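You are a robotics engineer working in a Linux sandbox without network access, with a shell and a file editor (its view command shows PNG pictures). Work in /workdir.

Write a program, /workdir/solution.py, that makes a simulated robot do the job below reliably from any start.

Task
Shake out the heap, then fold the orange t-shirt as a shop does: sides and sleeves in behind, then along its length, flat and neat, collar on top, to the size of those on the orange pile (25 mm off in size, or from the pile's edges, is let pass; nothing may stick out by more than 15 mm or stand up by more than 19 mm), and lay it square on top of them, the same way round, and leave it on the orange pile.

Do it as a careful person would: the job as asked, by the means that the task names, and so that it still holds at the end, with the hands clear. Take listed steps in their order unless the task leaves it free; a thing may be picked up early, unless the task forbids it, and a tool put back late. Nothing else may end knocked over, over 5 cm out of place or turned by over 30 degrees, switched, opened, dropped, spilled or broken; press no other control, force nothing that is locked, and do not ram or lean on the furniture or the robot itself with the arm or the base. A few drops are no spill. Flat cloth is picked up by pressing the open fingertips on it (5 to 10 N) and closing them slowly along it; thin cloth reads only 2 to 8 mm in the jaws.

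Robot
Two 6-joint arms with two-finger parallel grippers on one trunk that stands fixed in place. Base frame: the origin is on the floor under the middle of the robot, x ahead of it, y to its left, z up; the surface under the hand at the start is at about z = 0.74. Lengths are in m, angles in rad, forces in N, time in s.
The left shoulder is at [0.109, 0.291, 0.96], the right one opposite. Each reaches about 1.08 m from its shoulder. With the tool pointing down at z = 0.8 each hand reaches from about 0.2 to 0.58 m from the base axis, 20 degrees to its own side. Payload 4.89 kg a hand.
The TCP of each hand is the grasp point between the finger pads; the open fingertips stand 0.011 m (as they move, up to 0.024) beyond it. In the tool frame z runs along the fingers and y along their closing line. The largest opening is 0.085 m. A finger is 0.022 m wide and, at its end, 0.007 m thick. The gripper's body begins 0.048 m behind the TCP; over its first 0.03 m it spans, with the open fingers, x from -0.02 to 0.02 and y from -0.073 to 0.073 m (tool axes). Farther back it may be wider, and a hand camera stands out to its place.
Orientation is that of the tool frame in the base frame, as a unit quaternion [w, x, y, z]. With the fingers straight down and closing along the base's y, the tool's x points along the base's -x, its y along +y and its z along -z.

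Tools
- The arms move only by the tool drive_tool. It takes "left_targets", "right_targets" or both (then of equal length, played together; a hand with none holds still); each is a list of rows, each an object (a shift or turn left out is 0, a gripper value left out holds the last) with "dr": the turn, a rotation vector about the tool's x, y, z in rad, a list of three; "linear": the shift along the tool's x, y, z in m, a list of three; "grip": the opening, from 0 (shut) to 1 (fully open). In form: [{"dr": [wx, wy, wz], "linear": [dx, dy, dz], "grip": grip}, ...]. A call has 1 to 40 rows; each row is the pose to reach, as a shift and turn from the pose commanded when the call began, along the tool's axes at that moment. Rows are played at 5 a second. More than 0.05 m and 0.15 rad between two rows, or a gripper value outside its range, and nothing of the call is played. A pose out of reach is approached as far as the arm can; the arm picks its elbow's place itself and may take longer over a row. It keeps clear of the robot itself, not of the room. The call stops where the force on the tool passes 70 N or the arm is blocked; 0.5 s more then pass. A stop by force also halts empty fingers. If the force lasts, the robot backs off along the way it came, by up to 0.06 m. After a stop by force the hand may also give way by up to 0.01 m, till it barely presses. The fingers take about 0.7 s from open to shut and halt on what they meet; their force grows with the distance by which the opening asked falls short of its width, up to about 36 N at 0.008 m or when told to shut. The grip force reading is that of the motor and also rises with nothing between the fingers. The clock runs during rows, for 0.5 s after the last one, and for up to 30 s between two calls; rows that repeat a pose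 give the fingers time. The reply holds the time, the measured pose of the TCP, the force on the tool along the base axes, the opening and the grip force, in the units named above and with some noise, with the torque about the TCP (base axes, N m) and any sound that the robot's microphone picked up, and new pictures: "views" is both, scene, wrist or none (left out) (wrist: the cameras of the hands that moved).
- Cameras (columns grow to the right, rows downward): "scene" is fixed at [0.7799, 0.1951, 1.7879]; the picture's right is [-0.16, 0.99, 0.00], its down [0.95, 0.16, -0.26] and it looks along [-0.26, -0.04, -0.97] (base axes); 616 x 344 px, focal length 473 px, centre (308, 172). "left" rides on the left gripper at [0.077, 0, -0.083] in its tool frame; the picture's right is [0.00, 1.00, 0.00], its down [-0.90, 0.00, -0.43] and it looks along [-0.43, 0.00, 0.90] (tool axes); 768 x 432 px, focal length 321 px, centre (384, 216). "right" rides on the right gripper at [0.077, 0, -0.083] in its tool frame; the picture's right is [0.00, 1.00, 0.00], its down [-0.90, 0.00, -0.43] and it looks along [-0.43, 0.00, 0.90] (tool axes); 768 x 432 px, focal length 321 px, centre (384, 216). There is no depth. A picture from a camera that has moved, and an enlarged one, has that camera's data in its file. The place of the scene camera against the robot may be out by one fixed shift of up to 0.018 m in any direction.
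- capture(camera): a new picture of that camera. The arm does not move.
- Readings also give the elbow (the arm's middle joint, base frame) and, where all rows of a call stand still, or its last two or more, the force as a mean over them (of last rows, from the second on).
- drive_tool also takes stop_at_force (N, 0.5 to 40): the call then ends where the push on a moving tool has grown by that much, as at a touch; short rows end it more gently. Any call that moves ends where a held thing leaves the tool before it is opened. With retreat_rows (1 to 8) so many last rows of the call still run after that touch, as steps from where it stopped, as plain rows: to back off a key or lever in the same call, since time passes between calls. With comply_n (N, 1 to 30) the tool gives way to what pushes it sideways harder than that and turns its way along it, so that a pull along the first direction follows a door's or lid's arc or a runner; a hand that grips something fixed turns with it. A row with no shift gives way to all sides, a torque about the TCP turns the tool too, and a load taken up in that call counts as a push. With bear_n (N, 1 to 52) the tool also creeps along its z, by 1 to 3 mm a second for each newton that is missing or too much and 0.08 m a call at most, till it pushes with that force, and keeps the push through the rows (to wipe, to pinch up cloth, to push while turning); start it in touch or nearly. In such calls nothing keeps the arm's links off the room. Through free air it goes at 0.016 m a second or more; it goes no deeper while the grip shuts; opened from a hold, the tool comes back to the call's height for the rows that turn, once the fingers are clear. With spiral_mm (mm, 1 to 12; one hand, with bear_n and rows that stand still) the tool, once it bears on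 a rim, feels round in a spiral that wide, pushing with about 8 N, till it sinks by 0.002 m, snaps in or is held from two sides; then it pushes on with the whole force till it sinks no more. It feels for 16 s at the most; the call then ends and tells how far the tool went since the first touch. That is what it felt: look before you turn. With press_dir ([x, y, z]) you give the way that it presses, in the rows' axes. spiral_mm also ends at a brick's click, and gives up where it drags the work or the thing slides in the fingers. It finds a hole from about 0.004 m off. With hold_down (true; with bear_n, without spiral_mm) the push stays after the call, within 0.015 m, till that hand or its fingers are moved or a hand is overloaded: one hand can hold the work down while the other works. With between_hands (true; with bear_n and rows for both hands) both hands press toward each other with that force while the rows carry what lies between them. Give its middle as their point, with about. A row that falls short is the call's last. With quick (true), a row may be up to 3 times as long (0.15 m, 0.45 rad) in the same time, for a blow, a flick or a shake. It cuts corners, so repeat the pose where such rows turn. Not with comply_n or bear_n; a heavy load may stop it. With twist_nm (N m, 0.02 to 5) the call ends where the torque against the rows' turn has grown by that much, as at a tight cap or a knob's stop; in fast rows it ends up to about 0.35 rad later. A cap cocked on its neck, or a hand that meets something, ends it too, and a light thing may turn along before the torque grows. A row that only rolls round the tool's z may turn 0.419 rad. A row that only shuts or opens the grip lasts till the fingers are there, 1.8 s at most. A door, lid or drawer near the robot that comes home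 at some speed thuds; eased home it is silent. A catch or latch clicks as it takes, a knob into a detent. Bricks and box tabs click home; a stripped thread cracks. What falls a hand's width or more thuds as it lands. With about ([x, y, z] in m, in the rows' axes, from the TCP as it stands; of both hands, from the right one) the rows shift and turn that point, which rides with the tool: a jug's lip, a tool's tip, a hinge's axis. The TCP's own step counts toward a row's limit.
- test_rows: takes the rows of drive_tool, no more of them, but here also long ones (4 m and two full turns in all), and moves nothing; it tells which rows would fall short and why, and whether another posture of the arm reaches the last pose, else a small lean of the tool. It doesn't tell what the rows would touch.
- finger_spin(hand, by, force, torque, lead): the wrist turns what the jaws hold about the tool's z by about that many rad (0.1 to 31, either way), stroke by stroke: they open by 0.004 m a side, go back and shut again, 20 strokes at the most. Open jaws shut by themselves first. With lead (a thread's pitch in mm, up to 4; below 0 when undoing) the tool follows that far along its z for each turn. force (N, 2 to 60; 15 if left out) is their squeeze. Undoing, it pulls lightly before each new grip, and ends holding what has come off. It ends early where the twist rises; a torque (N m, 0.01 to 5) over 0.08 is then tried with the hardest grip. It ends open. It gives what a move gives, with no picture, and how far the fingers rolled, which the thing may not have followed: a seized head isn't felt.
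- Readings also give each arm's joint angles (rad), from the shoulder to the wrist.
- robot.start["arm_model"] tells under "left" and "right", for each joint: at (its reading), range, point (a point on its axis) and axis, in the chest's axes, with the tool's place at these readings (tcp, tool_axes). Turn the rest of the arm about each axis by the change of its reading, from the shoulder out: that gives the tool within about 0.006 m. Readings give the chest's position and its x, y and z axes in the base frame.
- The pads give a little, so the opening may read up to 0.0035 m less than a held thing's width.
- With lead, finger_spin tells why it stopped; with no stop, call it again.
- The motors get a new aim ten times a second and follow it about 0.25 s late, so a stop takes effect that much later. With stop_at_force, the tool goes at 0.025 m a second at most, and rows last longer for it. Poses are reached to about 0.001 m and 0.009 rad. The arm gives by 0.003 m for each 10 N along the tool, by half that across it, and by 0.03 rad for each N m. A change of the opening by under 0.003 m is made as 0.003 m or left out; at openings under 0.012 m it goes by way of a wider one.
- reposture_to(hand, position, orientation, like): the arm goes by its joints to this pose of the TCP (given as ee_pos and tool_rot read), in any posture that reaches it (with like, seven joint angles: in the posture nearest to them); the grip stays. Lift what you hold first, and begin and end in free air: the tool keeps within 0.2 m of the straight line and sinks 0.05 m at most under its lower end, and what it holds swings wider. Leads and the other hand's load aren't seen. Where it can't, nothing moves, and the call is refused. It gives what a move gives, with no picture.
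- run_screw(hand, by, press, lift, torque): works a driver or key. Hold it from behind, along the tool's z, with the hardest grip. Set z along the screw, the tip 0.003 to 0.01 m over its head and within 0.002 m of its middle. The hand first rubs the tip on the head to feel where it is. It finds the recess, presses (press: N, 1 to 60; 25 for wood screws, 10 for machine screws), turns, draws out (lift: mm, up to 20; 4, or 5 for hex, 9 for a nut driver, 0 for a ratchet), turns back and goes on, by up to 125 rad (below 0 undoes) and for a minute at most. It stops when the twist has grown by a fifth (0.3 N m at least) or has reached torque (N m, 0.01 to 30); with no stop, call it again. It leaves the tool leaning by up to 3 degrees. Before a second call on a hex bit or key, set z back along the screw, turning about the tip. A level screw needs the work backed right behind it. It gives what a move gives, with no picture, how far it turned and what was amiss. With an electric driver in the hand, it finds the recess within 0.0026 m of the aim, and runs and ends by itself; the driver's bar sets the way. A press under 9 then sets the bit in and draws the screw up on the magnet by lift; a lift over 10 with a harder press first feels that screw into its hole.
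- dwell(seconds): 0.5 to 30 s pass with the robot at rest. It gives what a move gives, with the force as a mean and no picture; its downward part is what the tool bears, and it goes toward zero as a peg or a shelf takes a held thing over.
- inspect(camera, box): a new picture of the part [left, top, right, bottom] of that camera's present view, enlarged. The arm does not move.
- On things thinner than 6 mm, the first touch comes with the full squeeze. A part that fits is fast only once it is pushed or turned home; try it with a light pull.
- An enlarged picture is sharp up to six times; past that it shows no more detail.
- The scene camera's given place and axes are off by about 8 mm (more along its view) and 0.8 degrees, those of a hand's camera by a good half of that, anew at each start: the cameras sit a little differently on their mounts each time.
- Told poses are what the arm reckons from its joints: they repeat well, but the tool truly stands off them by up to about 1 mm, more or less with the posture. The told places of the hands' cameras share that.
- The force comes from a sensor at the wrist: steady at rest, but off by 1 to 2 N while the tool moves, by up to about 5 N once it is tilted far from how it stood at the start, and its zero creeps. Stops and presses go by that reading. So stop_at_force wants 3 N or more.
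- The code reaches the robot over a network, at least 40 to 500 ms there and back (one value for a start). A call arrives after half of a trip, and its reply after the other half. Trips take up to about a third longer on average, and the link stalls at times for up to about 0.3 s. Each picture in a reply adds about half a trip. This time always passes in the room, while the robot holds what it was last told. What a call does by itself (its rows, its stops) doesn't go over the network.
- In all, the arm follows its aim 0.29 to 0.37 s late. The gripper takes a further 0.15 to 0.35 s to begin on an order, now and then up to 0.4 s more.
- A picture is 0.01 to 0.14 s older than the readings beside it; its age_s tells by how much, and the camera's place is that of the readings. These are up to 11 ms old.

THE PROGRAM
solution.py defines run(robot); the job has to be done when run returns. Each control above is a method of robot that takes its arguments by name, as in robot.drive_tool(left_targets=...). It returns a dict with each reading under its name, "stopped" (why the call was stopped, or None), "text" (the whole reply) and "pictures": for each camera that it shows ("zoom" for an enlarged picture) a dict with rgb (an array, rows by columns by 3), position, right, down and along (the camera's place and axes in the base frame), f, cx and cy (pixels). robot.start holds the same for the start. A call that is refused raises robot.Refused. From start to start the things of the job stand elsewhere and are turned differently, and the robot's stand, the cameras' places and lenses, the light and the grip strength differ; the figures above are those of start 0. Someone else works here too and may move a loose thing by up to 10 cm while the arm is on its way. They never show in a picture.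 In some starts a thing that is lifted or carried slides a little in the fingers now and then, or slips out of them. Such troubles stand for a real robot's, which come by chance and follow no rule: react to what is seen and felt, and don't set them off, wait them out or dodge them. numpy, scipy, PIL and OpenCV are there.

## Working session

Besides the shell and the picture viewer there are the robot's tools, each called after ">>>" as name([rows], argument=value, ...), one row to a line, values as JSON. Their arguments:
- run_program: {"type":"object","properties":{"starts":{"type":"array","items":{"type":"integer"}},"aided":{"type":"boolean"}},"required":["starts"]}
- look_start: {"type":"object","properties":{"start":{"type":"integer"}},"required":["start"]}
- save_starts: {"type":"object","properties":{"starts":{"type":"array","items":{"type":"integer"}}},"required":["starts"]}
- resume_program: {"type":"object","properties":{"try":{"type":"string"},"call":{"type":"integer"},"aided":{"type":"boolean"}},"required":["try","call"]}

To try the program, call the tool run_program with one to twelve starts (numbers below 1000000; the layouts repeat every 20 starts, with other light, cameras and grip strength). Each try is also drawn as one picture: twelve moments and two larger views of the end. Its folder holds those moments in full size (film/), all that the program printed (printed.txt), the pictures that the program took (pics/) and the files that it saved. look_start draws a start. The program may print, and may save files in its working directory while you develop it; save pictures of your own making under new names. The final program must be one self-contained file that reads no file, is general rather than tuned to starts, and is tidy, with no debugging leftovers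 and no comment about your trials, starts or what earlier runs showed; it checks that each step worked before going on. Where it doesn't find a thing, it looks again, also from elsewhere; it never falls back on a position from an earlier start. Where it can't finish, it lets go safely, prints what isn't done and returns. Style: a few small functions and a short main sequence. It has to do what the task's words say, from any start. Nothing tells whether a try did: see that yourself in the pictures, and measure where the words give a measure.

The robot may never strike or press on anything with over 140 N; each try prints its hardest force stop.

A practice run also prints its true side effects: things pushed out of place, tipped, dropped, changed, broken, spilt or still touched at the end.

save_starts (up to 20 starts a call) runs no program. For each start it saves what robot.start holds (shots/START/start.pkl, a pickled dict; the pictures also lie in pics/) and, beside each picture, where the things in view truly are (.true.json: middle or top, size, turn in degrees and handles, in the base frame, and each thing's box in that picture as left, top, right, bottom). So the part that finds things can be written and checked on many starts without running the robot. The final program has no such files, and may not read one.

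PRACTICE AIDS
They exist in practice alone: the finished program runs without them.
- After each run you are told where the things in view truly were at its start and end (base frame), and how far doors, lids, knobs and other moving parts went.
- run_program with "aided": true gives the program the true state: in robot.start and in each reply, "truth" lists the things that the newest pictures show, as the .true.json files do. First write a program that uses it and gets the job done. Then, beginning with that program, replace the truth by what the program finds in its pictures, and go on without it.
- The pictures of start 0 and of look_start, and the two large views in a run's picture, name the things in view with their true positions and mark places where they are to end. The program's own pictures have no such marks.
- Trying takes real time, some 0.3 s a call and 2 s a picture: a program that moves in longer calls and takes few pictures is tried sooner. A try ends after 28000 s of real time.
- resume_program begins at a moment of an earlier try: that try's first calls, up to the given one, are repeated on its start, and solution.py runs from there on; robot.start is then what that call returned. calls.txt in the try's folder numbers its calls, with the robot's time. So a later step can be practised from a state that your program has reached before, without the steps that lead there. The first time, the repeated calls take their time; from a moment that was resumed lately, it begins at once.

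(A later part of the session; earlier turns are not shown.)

View /workdir/v/a.png

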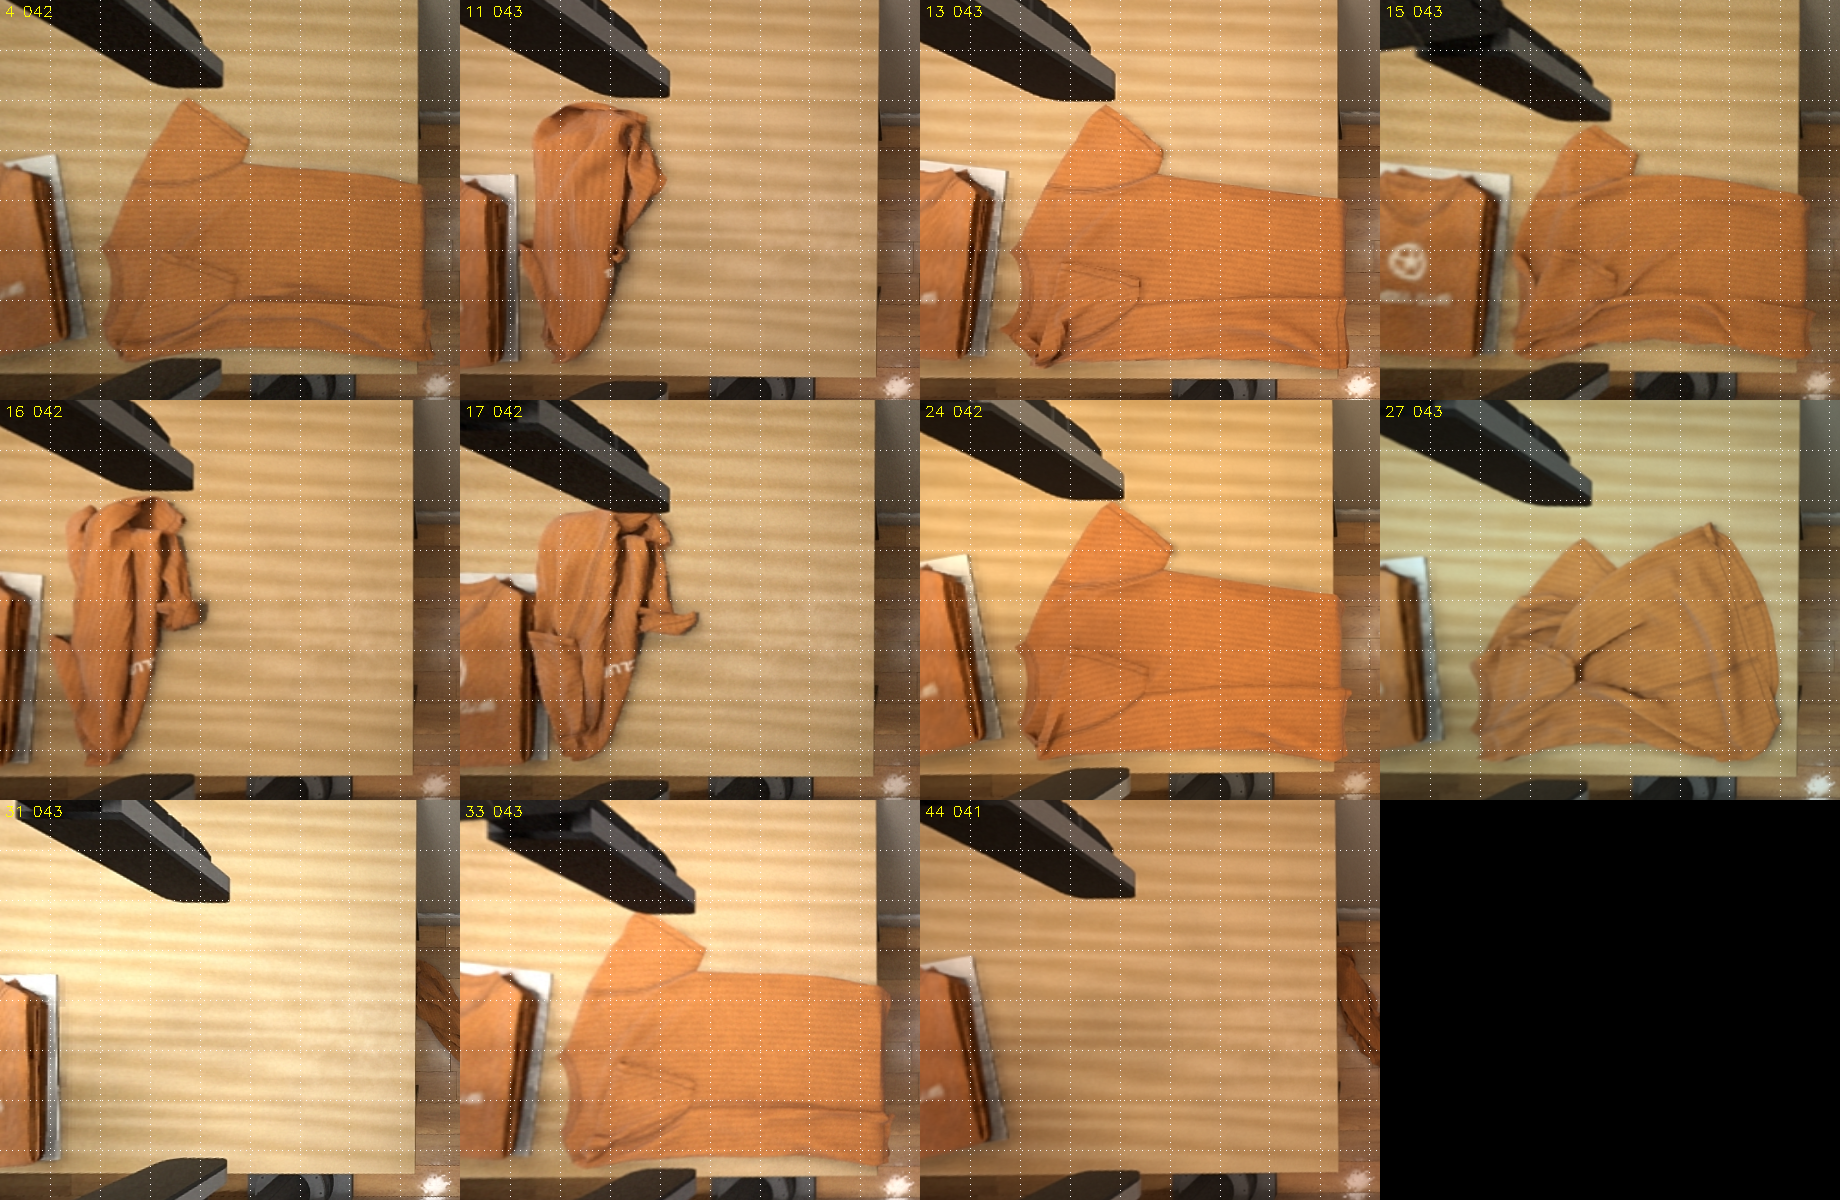

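View /workdir/v/b.png

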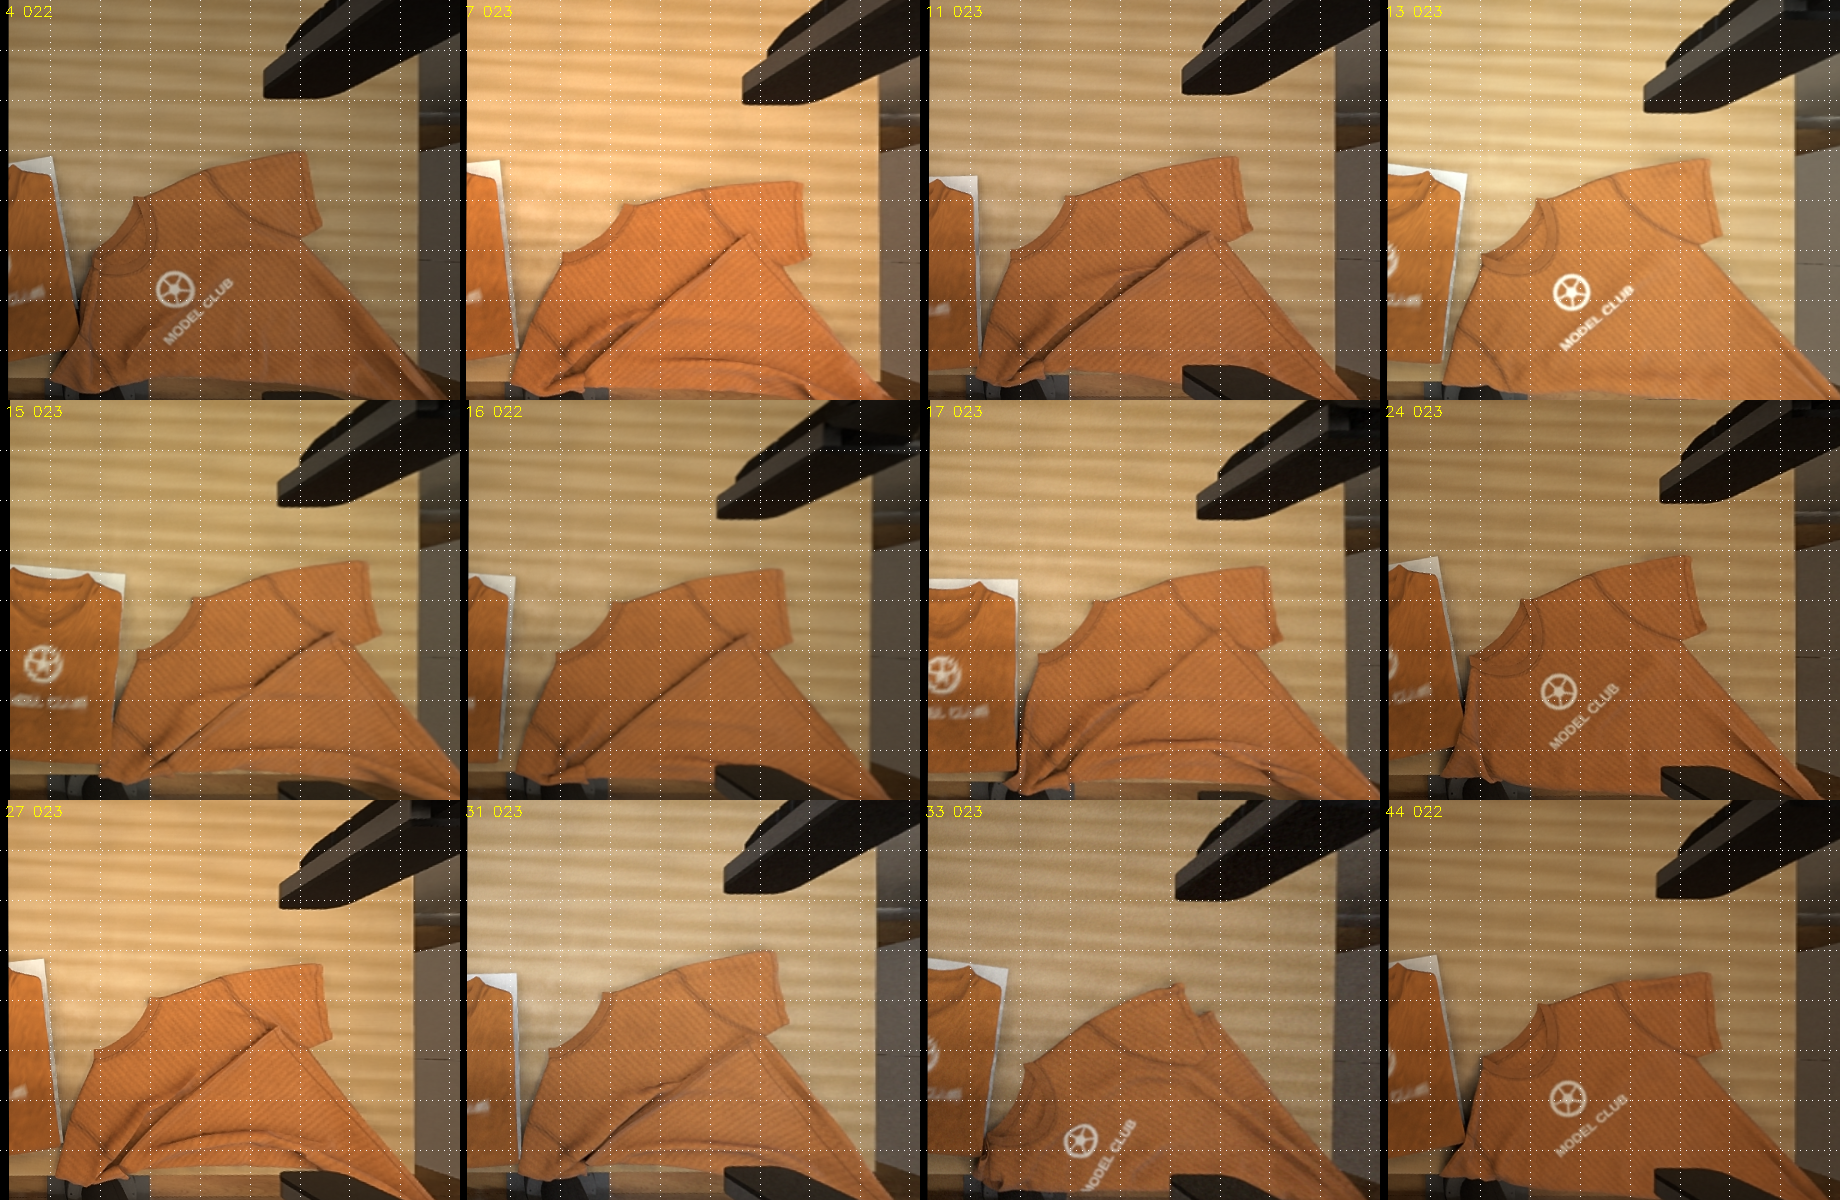

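```bash
cd /workdir; ls; ls runs; cat lib0.py
```

```text
cal.py
e1.py
e2.py
e3.py
geo.py
holds.py
kin.py
lib0.py
log.txt
mk.py
mock.py
montage.py
pics
runs
shots
solution.py
st.py
start0
top.py
v
002_start0
003_start0
003_start1
003_start11
003_start13
003_start2
003_start4
003_start7
003_start9
004_start0
004_start1
004_start10
004_start11
004_start13
004_start16
004_start2
004_start3
004_start4
004_start5
004_start7
004_start9
005_start11
005_start13
005_start15
005_start16
005_start17
005_start24
005_start27
005_start31
005_start36
005_start37
005_start4
005_start7
006_start11
006_start13
006_start15
006_start16
006_start17
006_start24
006_start27
006_start31
006_start33
006_start4
006_start44
006_start7
import time, pickle
import numpy as np, cv2
from scipy.spatial.transform import Rotation as Rot, Slerp

TABLE = 0.74
def note(*a):
    with open("log.txt", "a") as f: print(*a, file=f)
HANDS = ("left", "right")

def unit(v):
    v = np.asarray(v, float); return v / np.linalg.norm(v)

def frame(z, y):
    z = unit(z); y = np.asarray(y, float); y = unit(y - z * (y @ z))
    return np.column_stack([np.cross(y, z), y, z])

def down(yaw=0.0):
    return frame([0, 0, -1], [-np.sin(yaw), np.cos(yaw), 0])

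class Rig:
    def __init__(self, robot):
        self.robot = robot; self.last = robot.start; self.t0 = time.time()
    def pos(self, h): return np.array(self.last[h + "_ee_pos"], float)
    def rot(self, h):
        w, x, y, z = self.last[h + "_tool_rot"]; return Rot.from_quat([x, y, z, w]).as_matrix()
    def gap(self, h): return self.last[h + "_finger_gap"]
    def log(self, s=""):
        l = self.last
        note("[%.0fs real, t=%.1f] %s stopped=%s" % (time.time() - self.t0, l["t"], s, l["stopped"]))
        for h in HANDS:
            note("    ", h, l[h + "_ee_pos"], "F", l[h + "_ft_force"], "gap", l[h + "_finger_gap"], l[h + "_finger_force"])
        t = self.truth(l)
        if t: note("      own", t["own_corners"], "neck", t["neck"], "top", t["top_z"], "open", t["lies_open"])
    def truth(self, l):
        for t in l.get("truth") or []:
            if t["name"] == "orange t-shirt":
                self.shirt = t; return t
    def play(self, paths, views="none", **kw):
        """paths: hand -> list of (pos, rot, grip or None), one a row."""
        n = max(len(p) for p in paths.values())
        for i in range(0, n, 40):
            args = {}
            for h, path in paths.items():
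                path = list(path) + [path[-1]] * (n - len(path))
                p0, R0 = self.pos(h), self.rot(h)
                rows = []
                for p, R, g in path[i:i + 40]:
                    row = {"linear": [float(a) for a in R0.T @ (p - p0)], "dr": [float(a) for a in Rot.from_matrix(R0.T @ R).as_rotvec()]}
                    if g is not None: row["grip"] = float(g)
                    rows.append(row)
                args[h + "_targets"] = rows
            self.last = self.robot.drive_tool(views=views if i + 40 >= n else "none", **args, **kw)
            if self.last["stopped"]: break
        return self.last
    def move(self, step=0.045, turn=0.13, hold=0, **kw):
        """left / right: a list of (pos, rot, grip) way points."""
        ways = {h: kw.pop(h) for h in HANDS if h in kw}
        ways = {h: w if isinstance(w, list) else [w] for h, w in ways.items()}
        cur = {h: (self.pos(h), self.rot(h)) for h in ways}
        paths = {h: [] for h in ways}
        for k in range(max(len(w) for w in ways.values())):
            goal = {}
            n = 1
            for h, w in ways.items():
                p, R, g = (tuple(w[min(k, len(w) - 1)]) + (None, None))[:3]
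                p = cur[h][0] if p is None else np.asarray(p, float); R = cur[h][1] if R is None else R
                rv = Rot.from_matrix(cur[h][1].T @ R).as_rotvec()
                goal[h] = p, R, g, rv
                n = max(n, int(np.ceil(np.linalg.norm(p - cur[h][0]) / step)), int(np.ceil(np.linalg.norm(rv) / turn)))
            for h, (p, R, g, rv) in goal.items():
                for i in range(1, n + 1):
                    paths[h].append((cur[h][0] + (p - cur[h][0]) * i / n, cur[h][1] @ Rot.from_rotvec(rv * i / n).as_matrix(), g))
                cur[h] = p, R
        for h in paths: paths[h] += [paths[h][-1]] * hold
        return self.play(paths, **kw)
    def grip(self, views="none", **g):
        return self.play({h: [(self.pos(h), self.rot(h), v)] for h, v in g.items()}, views=views)
    def snap(self, cam):
        self.last2 = self.robot.capture(camera=cam)
        self.truth(self.last2)
        return self.last2["pictures"][cam]

SHOULDER = {"left": np.array([0.06, 0.42]), "right": np.array([0.06, -0.42])}
SIDE = {"left": 1.0, "right": -1.0}
OTHER = {"left": "right", "right": "left"}

def project(pic, P):
    d = np.asarray(P, float) - np.asarray(pic["position"])
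    z = np.maximum(d @ np.asarray(pic["along"]), 1e-3)
    return np.stack([pic["cx"] + pic["f"] * (d @ np.asarray(pic["right"])) / z, pic["cy"] + pic["f"] * (d @ np.asarray(pic["down"])) / z], -1)

def redness(pic):
    f = cv2.GaussianBlur(pic["rgb"].astype(np.float32), (0, 0), 1.0) + 4
    return np.log(f[..., 0] / f[..., 1])

def sample(pic, img, P, fill=0):
    uv = (project(pic, P) - 0.5).astype(np.float32)
    return cv2.remap(img, uv[..., 0], uv[..., 1], cv2.INTER_LINEAR, borderValue=fill)

def aim(heading, tilt):
    """Tool leaning by tilt from straight down toward heading, camera behind / below."""
    d = np.array([np.cos(heading), np.sin(heading), 0])
    return frame(d * np.sin(tilt) + [0, 0, -np.cos(tilt)], np.cross([0, 0, 1], d))

def radial(h, p):
    d = np.asarray(p)[:2] - SHOULDER[h]; return np.arctan2(d[1], d[0])

def biggest(m):
    n, lab, st, _ = cv2.connectedComponentsWithStats(m.astype(np.uint8))
    return lab == 1 + np.argmax(st[1:, 4]) if n > 1 else m

def hanging_tip(pic, top, thr):
    n = unit(np.r_[top[:2] - pic["position"][:2], 0]); s = np.cross(n, [0, 0, 1])
    Z, A = np.meshgrid(np.arange(top[2], TABLE + 0.02, -0.003), np.arange(-0.22, 0.22, 0.003), indexing="ij")
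    P = np.r_[top[:2], 0] + A[..., None] * s + Z[..., None] * np.array([0, 0, 1])
    m = (sample(pic, redness(pic), P) > thr) & (sample(pic, pic["rgb"][..., 0].copy(), P) > 35)
    m = biggest(cv2.morphologyEx(m.astype(np.uint8), cv2.MORPH_OPEN, np.ones((3, 3))))
    low = P[m]; low = low[low[:, 2] < low[:, 2].min() + 0.006].mean(0)
    return low

def table_tip(pic, near, away, thr, reach=0.17):
    X, Y = np.meshgrid(np.arange(-reach, reach, 0.002) + near[0], np.arange(-reach, reach, 0.002) + near[1], indexing="ij")
    P = np.stack([X, Y, np.full_like(X, TABLE + 0.006)], -1)
    m = (sample(pic, redness(pic), P) > thr) & (sample(pic, pic["rgb"][..., 0].copy(), P) > 35) & (X > 0.37) & (Y < 0.02)
    m = biggest(cv2.morphologyEx(m.astype(np.uint8), cv2.MORPH_OPEN, np.ones((3, 3))))
    Q = P[m]; d = Q[:, :2] @ away
    tip = Q[d > d.max() - 0.004].mean(0)
    inner = Q[np.linalg.norm(Q - tip, axis=1) < 0.045].mean(0)
    return tip, inner

def tip_ext(gap):
    return 0.024 - 0.013 * (gap / 0.085) ** 2

def pinch(g, spots, opening=0.55, force=7, views="none"):
    """spots: hand -> (point, rot)"""
    z = TABLE + tip_ext(opening * 0.085)
    g.move(**{h: [([p[0], p[1], z + 0.05], R, opening), ([p[0], p[1], z + 0.008], R, opening)] for h, (p, R) in spots.items()}); g.log("over")
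    steps = [opening] * 4 + list(np.linspace(opening, 0, 7)[1:]) + [0, 0]
    g.play({h: [(g.pos(h), g.rot(h), s) for s in steps] for h in spots}, bear_n=force, views=views); g.log("pinched")

def stretch(h, p, R):
    w = np.asarray(p) - 0.2425 * R[:, 2] - np.r_[SHOULDER[h], 0.96]
    phi = np.arctan2(w[1], w[0]) + SIDE[h] * np.arcsin(min(1, 0.127 / np.hypot(w[0], w[1])))
    n = np.array([-np.sin(phi), np.cos(phi), 0])
    w = w - 0.1 * unit(np.cross(R[:, 2], n))
    return np.linalg.norm(w - n * (w @ n))

def reach(h, p, R, most=0.79):
    a = radial(h, p); axis = np.array([np.sin(a), -np.cos(a), 0])
    for lean in np.arange(0, 1.75, 0.03):
        R2 = Rot.from_rotvec(axis * lean).as_matrix() @ R
        if stretch(h, p, R2) < most: break
    return np.asarray(p, float), R2
```

```bash
cd /workdir; cat e3.py; cat st.py geo.py holds.py
```

```text
MOCK = False
def thr_of(robot, cam):
    pic = robot.start["pictures"][cam]
    X, Y = np.meshgrid(np.arange(.4, 1.0, .01), np.arange(-.5, .65, .01))
    P = np.stack([X, Y, np.full_like(X, TABLE)], -1)
    k = sample(pic, redness(pic), P, -9); b = sample(pic, pic["rgb"][..., 1].copy(), P)
    k = k[(k > -0.1) & (b > np.percentile(b[k > -1], 70))]
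    return np.median(k) + 0.16

def hang_and_catch(g, h, thr, first, opening):
    o = OTHER[h]; s = SIDE[h]
    top = np.array([0.56, -0.10 if h == "right" else -0.14, 1.45 if first else 1.66])
    eye = np.array([0.5, top[1] - s * 0.36, 1.02])
    look = aim(s * np.pi / 2 * 0.9, np.radians(62))
    if first:
        g.move(**{h: [(g.pos(h) + [0, 0, .2], None), (top, aim(radial(h, top), np.radians(60)))], o: [(eye + [0, 0.1, .1], aim(s * .8, .5), 1.0), (eye, look)]}, step=0.08, turn=.25, quick=True, hold=1)
    else:
        g.move(**{h: ([0.56, -0.05, 1.25], aim(radial(h, top), np.radians(45))), o: ([0.56, -0.45, 1.15], aim(s * 1.0, np.radians(40)))}, step=0.08, turn=.25, quick=True)
        g.log("swap")
        g.move(**{h: [(None, None)] * 2 + [(top, aim(radial(h, top), np.radians(90)))], o: [(None, None, 1.0)] * 2 + [(eye, look, 1.0)]}, step=0.06, turn=.2, quick=True, hold=1)
    g.log("hang")
    p = g.pos(h); R = g.rot(h)
    pic = g.snap(o); low = hanging_tip(pic, g.pos(h), thr[o]); note("low", low, "length", p[2] - low[2])
    drop = low[2] - TABLE
    tip = np.array([low[0], top[1]])
    R2 = aim(radial(h, top), np.radians(60 if first else 80))
    g.move(**{h: [(p - [0, 0, drop - 0.02], R2), (p + [0, s * 0.12, -drop - 0.05], R2), (p + [0, s * 0.32, -drop - 0.17], R2)],
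              o: [([0.55, top[1] - s * 0.2, 0.98], aim(s * np.pi / 2, .4), 1.0), ([0.56, top[1] - s * 0.1, 0.96], aim(s * np.pi / 2, .2)), ([0.56, top[1] + s * 0.02, 0.93], aim(s * np.pi / 2, 0))]}, views="both", step=0.048, turn=.145)
    g.log("laid")
    pic = g.last["pictures"][o]
    t, inner = table_tip(pic, tip + [0, s * 0.03], np.array([0, -s]), thr[o]); note("tip", t, inner)
    pinch(g, {o: (inner, aim(s * np.pi / 2, 0))}, views="wrist", opening=opening)
    return p[2] - low[2]


OUT = {"left": aim(-np.pi / 2, 0), "right": aim(np.pi / 2, 0)}
def rz(a): return Rot.from_rotvec([0, 0, a]).as_matrix()
def vec(a): return np.array([np.cos(a), np.sin(a)])
def pose(h, p, z, psi=0.0, most=0.795): return reach(h, np.r_[p[:2], z], rz(psi) @ OUT[h], most)
def pair(c, D, z, psi=0.0): return {h: pose(h, np.asarray(c) + SIDE[h] * D / 2 * vec(psi + np.pi / 2), z, psi) for h in HANDS}
def ways(ws): return {h: [w[h] for w in ws] for h in ws[0]}
FAST = dict(step=0.075, turn=0.25, quick=True)
def span(g): return np.linalg.norm(g.pos("left") - g.pos("right"))
def mid(g): return (g.pos("left") + g.pos("right"))[:2] / 2

def pinch2(g, spots, opening=0.42, force=7, base=TABLE):
    """spots: hand -> (xy, psi, shift of the TCP while closing)"""
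    z = base + tip_ext(opening * 0.085)
    P = {h: pose(h, p, z + 0.012, psi, 0.805) for h, (p, psi, _) in spots.items()}
    g.move(**{h: (p + [0, 0, 0.09], R, opening) for h, (p, R) in P.items()}, step=.1, turn=.3, quick=True)
    g.move(**{h: P[h] for h in P}); g.log("over")
    ks = [0] * 4 + list(np.linspace(0, 1, 6)[1:]) + [1, 1]
    g.play({h: [(g.pos(h) + np.r_[spots[h][2], 0] * k, g.rot(h), opening * (1 - k)) for k in ks] for h in spots}, bear_n=force, views="wrist"); g.log("pinched")

def release(g, hands=HANDS, opening=0.35):
    g.move(**{h: [(None, None, opening)] * 4 + [(g.pos(h) + [0, 0, 0.04], None), (g.pos(h) + [0, 0, 0.088], None)] for h in hands}, step=.049)
def look(g, hands=HANDS):
    g.move(**{h: (np.array([0.62, 0.12 if h == "left" else -0.48, 1.25]), OUT[h], 1.0) for h in hands}, step=.13, turn=.4, quick=True, hold=1, views="both"); g.log("looked")

def shake(g, D, z, psi=0.0):
    c = mid(g)
    path = [pair(c + vec(psi) * dx, D, z, psi) for dx in (.09, .09, -.04, -.04, .09, .09, 0, 0)]
    g.play({h: [w[h] + (None,) for w in path] for h in HANDS}, quick=True)

def lay(g, D, hang, x0, x1, yc, zend, do_shake=False):
    sg = np.sign(x1 - x0); top = TABLE + hang + 0.04
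    c = mid(g); zmax = max(g.pos(h)[2] for h in HANDS)
    first = {h: pose(h, g.pos(h), max(zmax, TABLE + 0.2)) for h in HANDS}
    g.move(**ways([first, pair([np.clip(c[0], .5, .75), yc], D, top)]), **FAST, views="both"); g.log("hanging")
    if do_shake: shake(g, D, top)
    run_ = abs(x1 - x0)
    ws = [pair([x0, yc], D, top), pair([x0, yc], D, top - 0.03)]
    g.move(**ways(ws), **FAST)
    f = min(1, (run_ - 0.05) / (hang - 0.06))
    ws = [pair([x0 + sg * (0.03 + f * d), yc], D, max(zend, TABLE + hang - 0.02 - d)) for d in np.linspace(0, hang - 0.08, 5)] + [pair([x1, yc], D, zend)]
    g.move(**ways(ws), step=0.049, views="both"); g.log("laid")

KEYS = np.array([[.242, .66], [-.242, .66], [-.373, .193], [.373, .193], [0, .017]])
def keys(g): return np.array(g.shirt["own_corners"] + [g.shirt["neck"]])[:, :2]
def fit(g, idx, P=None):
    A = KEYS[idx]; B = (keys(g) if P is None else P)[idx]
    U, _, Vt = np.linalg.svd((B - B.mean(0)).T @ (A - A.mean(0))); M = U @ Vt
    t = B.mean(0) - M @ A.mean(0); note("fit", idx, np.round(np.linalg.norm(A @ M.T + t - B, axis=1), 3), "face up" if np.linalg.det(M) > 0 else "face down")
    return M, t
def expect(g, o, vdir, up, side=1):
    if MOCK:
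        v = vec(vdir); u = vec(vdir - np.pi / 2) * (1 if up else -1); K_ = np.c_[np.asarray(o) + KEYS @ np.array([u, v]), np.full(5, .74)]
        g.shirt = dict(own_corners=K_[:4].tolist(), neck=K_[4].tolist())

def main(robot):
    g = Rig(robot)
    k = int(round(robot.start["left_ee_pos"][0] * 1e4 + robot.start["pictures"]["scene"]["position"][0] * 1e4))
    variant = (k // 3) % 2; note("variant", variant)
    thr = {c: thr_of(robot, c) for c in ("left", "right", "scene")}
    heap = g.truth(robot.start)["centre"]
    pile = [t for t in robot.start["truth"] if t["name"] == "folded orange t-shirt"]; pile = max(pile, key=lambda t: t["centre"][2])
    pc, pa = np.array(pile["centre"][:2]), np.radians(pile["yaw"] + 90)
    edge = lambda x: pc[1] - 0.155 / np.cos(pa) + (x - pc[0]) * np.tan(pa)
    g.move(right=[([heap[0], heap[1], 0.95], aim(0.8, 0), 0.7), ([heap[0], heap[1], 0.81], None)] + [(None, None, 0.0)] * 5); g.log("down")
    hang_and_catch(g, "right", thr, True, 0.45)
    for n in range(2):
        L = hang_and_catch(g, "left", thr, False, 0.45)
        if L > 0.69: break
        if n == 1: note("not diagonal"); return
        hang_and_catch(g, "right", thr, False, 0.45)
    D = L - 0.045
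    yl = min(edge(0.6), 0.15) + 0.03
    lay(g, D, 0.48, 0.82, 0.31, yl - D / 2, 0.84, True)
    release(g, ["left"]); look(g, ["left"])
    K_ = keys(g); hem = int(np.argmin(np.linalg.norm(K_[:4] - g.pos("right")[:2], axis=1)))
    if MOCK: hem = robot.mock; expect(g, [.67, yl - .13], np.radians(-132), hem == 1)
    if hem > 1: note("hem is not in the right hand"); release(g, ["right"]); look(g); return
    s = np.sign(KEYS[hem, 0])
    M, t = fit(g, [hem, 3 - hem, 4]); up = np.linalg.det(M) > 0
    p = M @ [s * 0.18, 0.078] + t
    pinch2(g, {"left": (p, radial("left", p) + np.pi / 2, np.zeros(2))}, 0.45)
    D = 0.575; yc = -0.51 + D / 2
    if up: lay(g, D, 0.56, 0.40, 0.925, yc, 0.79, True)
    else: lay(g, D, 0.56, 0.98, 0.49, yc, 0.83, True)
    release(g); look(g)
    expect(g, [.72, .135], -np.pi / 2, True)
    M, t = fit(g, [0, 1, 4]); s = np.sign(M[0, 0]); K_ = keys(g)
    far = 0 if s > 0 else 1
    hemdir = unit(K_[1 - far] - K_[far])
    pR = K_[far] + hemdir * 0.099 - M[:, 1] * 0.02
    pL = K_[4] + M @ [s * 0.143, 0.043]
    if np.linalg.det(M) < 0 or pR[1] < -0.535 or max(pL[0], pR[0]) > 0.98: note("bad lay", pL, pR); return
    psi = np.arctan2(*(pL - pR)[::-1]) - np.pi / 2
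    pinch2(g, {"left": (pL, psi, np.zeros(2)), "right": (pR, psi, np.zeros(2))})
    D = span(g) + 0.003
    yt = min(min(edge(0.42), edge(0.72)) - 0.005, 0.135)
    lay(g, D, 0.51, 0.92, 0.385, yt - 0.06 - D / 2, 0.772)
    xA = mid(g)[0] - 0.012
    release(g); look(g)
    expect(g, [.516, yt], -np.pi / 2, False)
    K_ = keys(g); far = int(np.argmax(K_[:2, 0])); tip, cor = K_[3 - far], K_[far]
    xB = xA + 0.286
    pL = tip + [-0.028, -0.012]; pR = np.array([cor[0] - 0.021, max(cor[1] + 0.02, -0.52)])
    note("fold B", xA, tip, cor)
    sh = np.array([-0.018, 0])
    pinch2(g, {"left": (pL, 0.0, sh), "right": (pR, 0.0, sh)})
    P0 = {h: g.pos(h) for h in HANDS}; ws = []
    for a in np.linspace(0, np.pi, 11)[1:]:
        ws.append({h: pose(h, [xB + 0.003 + (P0[h][0] - xB - 0.003) * np.cos(a), P0[h][1]], 0.768 + 0.01 * a / np.pi + 0.55 * (P0[h][0] - xB) * np.sin(a), 0.0, 0.805) for h in HANDS})
    g.move(**ways(ws), step=0.049, views="both"); g.log("folded B")
    release(g); look(g)
    expect(g, [.516, yt], -np.pi / 2, False)
    neck = keys(g)[4]; c = np.array([xA + 0.143, neck[1] + 0.017 - 0.06])
    sh = np.array([0, -0.022]); D = 0.24
    pinch2(g, {"left": (c + [D / 2, 0], -np.pi / 2, sh), "right": (c - [D / 2, 0], -np.pi / 2, sh)}, 0.52)
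    c = mid(g); ve = 0.08; ell = 0.66 - ve; ptop = 0.787
    A = lambda a: pc + vec(pa) * (a - 0.186)
    if variant == 0:
        g.move(**ways([pair(c + [0, -0.02], D, TABLE + 0.3, -np.pi / 2), pair(c + [0, -0.1], D, ptop + ell + 0.03, -np.pi / 2)]), step=0.049, views="both"); g.log("strip hangs")
        g.move(**ways([pair((c + A(.29)) / 2, D, ptop + ell + 0.03, -np.pi / 4), pair(A(0.29), D, ptop + ell + 0.03, pa)]), step=0.049, hold=2, views="both"); g.log("over pile")
        ws = [pair(A(a), D, ptop + 0.022 + z, pa) for a, z in ((0.29, ell - 0.01), (0.24, ell - 0.05), (0.12, ell - 0.16), (-0.02, 0.295))]
        g.move(**ways(ws), step=0.04, views="both"); g.log("lower half laid")
        ws = [pair(A(a), D, ptop + 0.022 + z, pa) for a, z in ((0.03, 0.275), (0.15, 0.18), (0.24, 0.09), (0.372 - ve, 0.02))]
        g.move(**ways(ws), step=0.04, views="both"); g.log("upper half laid")
    else:
        ws = [pair(c + [0, dy], D, TABLE + z, -np.pi / 2) for dy, z in ((0.0, 0.1), (0.1, 0.24), (0.2, 0.29))]
        g.move(**ways(ws), step=0.049, views="both"); g.log("dragged")
        hem = keys(g)[:2, 1].mean() if not MOCK else c[1] - 0.25
        yf = hem + 0.28; note("hem", hem, "fold at", yf)
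        ws = [pair([c[0], yf - a], D, TABLE + 0.022 + z, -np.pi / 2) for a, z in ((0.0, 0.28), (0.15, 0.18), (0.24, 0.09), (0.372 - ve, 0.02))]
        g.move(**ways(ws), step=0.045, views="both"); g.log("folded along")
        release(g); look(g)
        c = np.array([c[0], yf - 0.028]); D = 0.23
        pinch2(g, {"left": (c + [D / 2, 0], -np.pi / 2, sh), "right": (c - [D / 2, 0], -np.pi / 2, sh)}, 0.55, base=TABLE + 0.012)
        c = mid(g); ell = 0.34
        g.move(**ways([pair(c + [0, -0.02], D, TABLE + 0.2, -np.pi / 2), pair(c + [0, -0.08], D, ptop + ell + 0.06, -np.pi / 2)]), step=0.049, views="both"); g.log("packet hangs")
        g.move(**ways([pair((c + A(.39)) / 2, D, ptop + ell + 0.06, -np.pi / 4), pair(A(0.385), D, ptop + ell + 0.06, pa)]), step=0.049, hold=2, views="both"); g.log("over pile")
        ws = [pair(A(a), D, ptop + 0.022 + z, pa) for a, z in ((0.385, ell), (0.33, ell - 0.04), (0.2, ell - 0.16), (0.08, 0.06), (0.03, 0.012))]
        g.move(**ways(ws), step=0.04, views="both"); g.log("packet laid")
    release(g)
    g.move(left=(np.r_[A(0.1), 1.15], down(pa), 1.0), right=(np.r_[A(0.2) - [0, 0.42], 0.95], aim(np.pi / 2, 0.7), 1.0), step=.1, turn=.3, quick=True, hold=2, views="both"); g.log("end")

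def run(robot):
    import traceback
    try: main(robot)
    except Exception:
        note(traceback.format_exc()); print(traceback.format_exc()[-200:])
import sys,glob,os
from geo import *; from montage import *
def sets(r): return sorted({os.path.basename(f)[:3] for f in glob.glob(r+'/pics/*.png')})
def runs(pre): return sorted(glob.glob(f'runs/{pre}_start*'),key=lambda r:int(r.split('start')[1]))
if __name__=='__main__':
    pre,k=sys.argv[1],int(sys.argv[2]); cams=sys.argv[3].split(','); out=sys.argv[4] if len(sys.argv)>4 else 'v/a.png'
    raw=len(sys.argv)>5
    ims=[];lab=[]
    for r in runs(pre):
        S=sets(r)
        if k>=len(S): continue
        num=S[k]; im=None
        for c in cams:
            f=f'{r}/pics/{num}_{c}.png'
            if not os.path.exists(f): continue
            if raw: im=cv2.resize(cv2.imread(f),(460,260),interpolation=cv2.INTER_AREA); break
            p=loadpic(f); t=topdown(p,x0=.3,x1=1.1,y0=-.62,y1=.3,res=.002,grid=False)
            if im is None: im=t
            else:
                bad=im.max(2)<30; im[bad]=t[bad]
        if im is None: continue
        if not raw:
            for x in np.arange(.4,1.1,.1): im[int((1.1-x)/.002),::6]=255
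            for y in np.arange(-.6,.3,.1): im[::6,int((.3-y)/.002)]=255
        ims.append(im); lab.append(r.split('start')[1]+' '+num)
    montage(ims,4,out,labels=lab)
import numpy as np, cv2, pickle, json
def project(pic,P):
    d=np.asarray(P,float)-np.asarray(pic['position'])
    z=d@np.asarray(pic['along'])
    return np.stack([pic['cx']+pic['f']*(d@np.asarray(pic['right']))/z, pic['cy']+pic['f']*(d@np.asarray(pic['down']))/z],-1)
def topdown(pic,z=0.74,res=0.002,x0=0.25,x1=1.3,y0=-0.8,y1=0.8,grid=True):
    xs=np.arange(x1,x0,-res); ys=np.arange(y1,y0,-res)
    X,Y=np.meshgrid(xs,ys,indexing='ij')
    uv=project(pic,np.stack([X,Y,np.full_like(X,z)],-1)).astype(np.float32)
    im=cv2.remap(np.ascontiguousarray(pic['rgb'][...,::-1]),uv[...,0]-.5,uv[...,1]-.5,cv2.INTER_LINEAR)
    if grid:
        for x in np.arange(np.ceil(x0*10)/10,x1,0.1):
            r=int(round((x1-x)/res)); im[r:r+1,::4]=(255,255,255); cv2.putText(im,'%.1f'%x,(0,r),0,.35,(0,255,255),1)
        for y in np.arange(np.ceil(y0*10)/10,y1,0.1):
            c=int(round((y1-y)/res)); im[::4,c:c+1]=(255,255,255); cv2.putText(im,'%.1f'%y,(c,10),0,.35,(0,255,255),1)
    return im
def loadpic(path):
    d=json.load(open(path[:-4]+'.json')); d={k:np.array(v) if isinstance(v,list) else v for k,v in d.items()}
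    d['rgb']=cv2.imread(path)[...,::-1]; return d
import re,sys,glob
from st import runs
def entries(r):
    E=[]
    for l in open(r+'/log.txt'):
        m=re.match(r'\[(\d+)s real, t=([\d.]+)\] (.*?) stopped=(.*)',l)
        if m: E.append(dict(t=float(m[2]),name=m[3],stop=m[4]!='None')); continue
        m=re.match(r'\s+(left|right) (\[.*?\]) F (\[.*?\]) gap ([\d.]+) ([\d.-]+)',l)
        if m: E[-1][m[1]]=(eval(m[2]),eval(m[3]),float(m[4]),float(m[5]))
        m=re.match(r'\s+own (\[\[.*\]\]) neck (\[.*?\]) top ([\d.]+)',l)
        if m: E[-1].update(own=eval(m[1]),neck=eval(m[2]),top=float(m[3]))
    return E
if __name__=='__main__':
  for r in runs(sys.argv[1]):
    E=entries(r); print(r)
    for i,e in enumerate(E):
        if e['name']=='pinched':
            for h in ('left','right'):
                if E[i-1][h][2]>.02 and e[h][2]<.02:
                    seq=[]
                    for f in E[i:i+4]:
                        if f[h][2]>.02: break
                        seq.append('%.1f/%.0f%s'%(f[h][2]*1000,f[h][3],'!' if f['stop'] else ''))
                    print('   t%.0f dt%.1f'%(e['t'],e['t']-E[i-1]['t']),h[0],'z%.3f'%e[h][0][2],' '.join(seq),end=';')
            print()
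```

```bash
cd /workdir; ls v | head -50; cat runs/006_start15/calls.txt | cut -c1-150 | head -90; ls runs/006_start15/pics | head -100 | tr '\n' ' '
```

```text
a.png
b.png
c.png
d.png
1 6.7 s drive_tool
2 9.8 s drive_tool
3 10.0 s capture
4 14.0 s drive_tool
5 16.2 s drive_tool
6 25.5 s drive_tool
7 28.0 s drive_tool
8 32.1 s drive_tool
9 32.3 s capture
10 35.9 s drive_tool
11 38.7 s drive_tool
12 47.2 s drive_tool
13 50.9 s drive_tool
14 54.7 s drive_tool
15 57.6 s drive_tool
16 61.7 s drive_tool
17 64.5 s drive_tool
18 66.5 s drive_tool
19 69.3 s drive_tool
20 70.8 s drive_tool
21 79.5 s drive_tool
22 83.8 s drive_tool
23 87.7 s drive_tool
24 90.2 s drive_tool
25 95.1 s drive_tool
26 98.1 s drive_tool
27 100.6 s drive_tool
28 103.0 s drive_tool
29 104.5 s drive_tool
30 113.2 s drive_tool
31 116.0 s drive_tool
32 118.2 s drive_tool
33 123.3 s drive_tool
34 127.3 s drive_tool
35 129.2 s drive_tool
36 131.5 s drive_tool
37 133.0 s drive_tool
38 136.1 s drive_tool
39 139.2 s drive_tool
40 142.1 s drive_tool
41 144.1 s drive_tool
42 146.8 s drive_tool
43 148.4 s drive_tool
44 151.5 s drive_tool
45 154.6 s drive_tool
46 159.6 s drive_tool
47 162.5 s drive_tool
48 164.6 s drive_tool
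49 167.2 s drive_tool
50 168.6 s drive_tool
51 171.7 s drive_tool
52 175.0 s drive_tool
53 180.4 s drive_tool
54 184.6 s drive_tool
55 188.4 s drive_tool
56 190.9 s drive_tool
000_left.json 000_left.png 000_right.json 000_right.png 000_scene.json 000_scene.png 004_left.json 004_left.png 005_left.json 005_left.png 005_right.json 005_right.png 005_scene.json 005_scene.png 007_left.json 007_left.png 012_right.json 012_right.png 013_left.json 013_left.png 013_right.json 013_right.png 013_scene.json 013_scene.png 015_right.json 015_right.png 017_left.json 017_left.png 017_right.json 017_right.png 017_scene.json 017_scene.png 021_left.json 021_left.png 021_right.json 021_right.png 021_scene.json 021_scene.png 023_left.json 023_left.png 023_scene.json 023_scene.png 026_left.json 026_left.png 028_left.json 028_left.png 028_right.json 028_right.png 028_scene.json 028_scene.png 032_left.json 032_left.png 032_right.json 032_right.png 032_scene.json 032_scene.png 034_left.json 034_left.png 034_right.json 034_right.png 034_scene.json 034_scene.png 037_left.json 037_left.png 037_right.json 037_right.png 039_left.json 039_left.png 039_right.json 039_right.png 039_scene.json 039_scene.png 041_left.json 041_left.png 041_right.json 041_right.png 041_scene.json 041_scene.png 043_left.json 043_left.png 043_right.json 043_right.png 043_scene.json 043_scene.png 046_left.json 046_left.png 046_right.json 046_right.png 048_left.json 048_left.png 048_right.json 048_right.png 048_scene.json 048_scene.png 050_left.json 050_left.png 050_right.json 050_right.png 050_scene.json 050_scene.png 
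```

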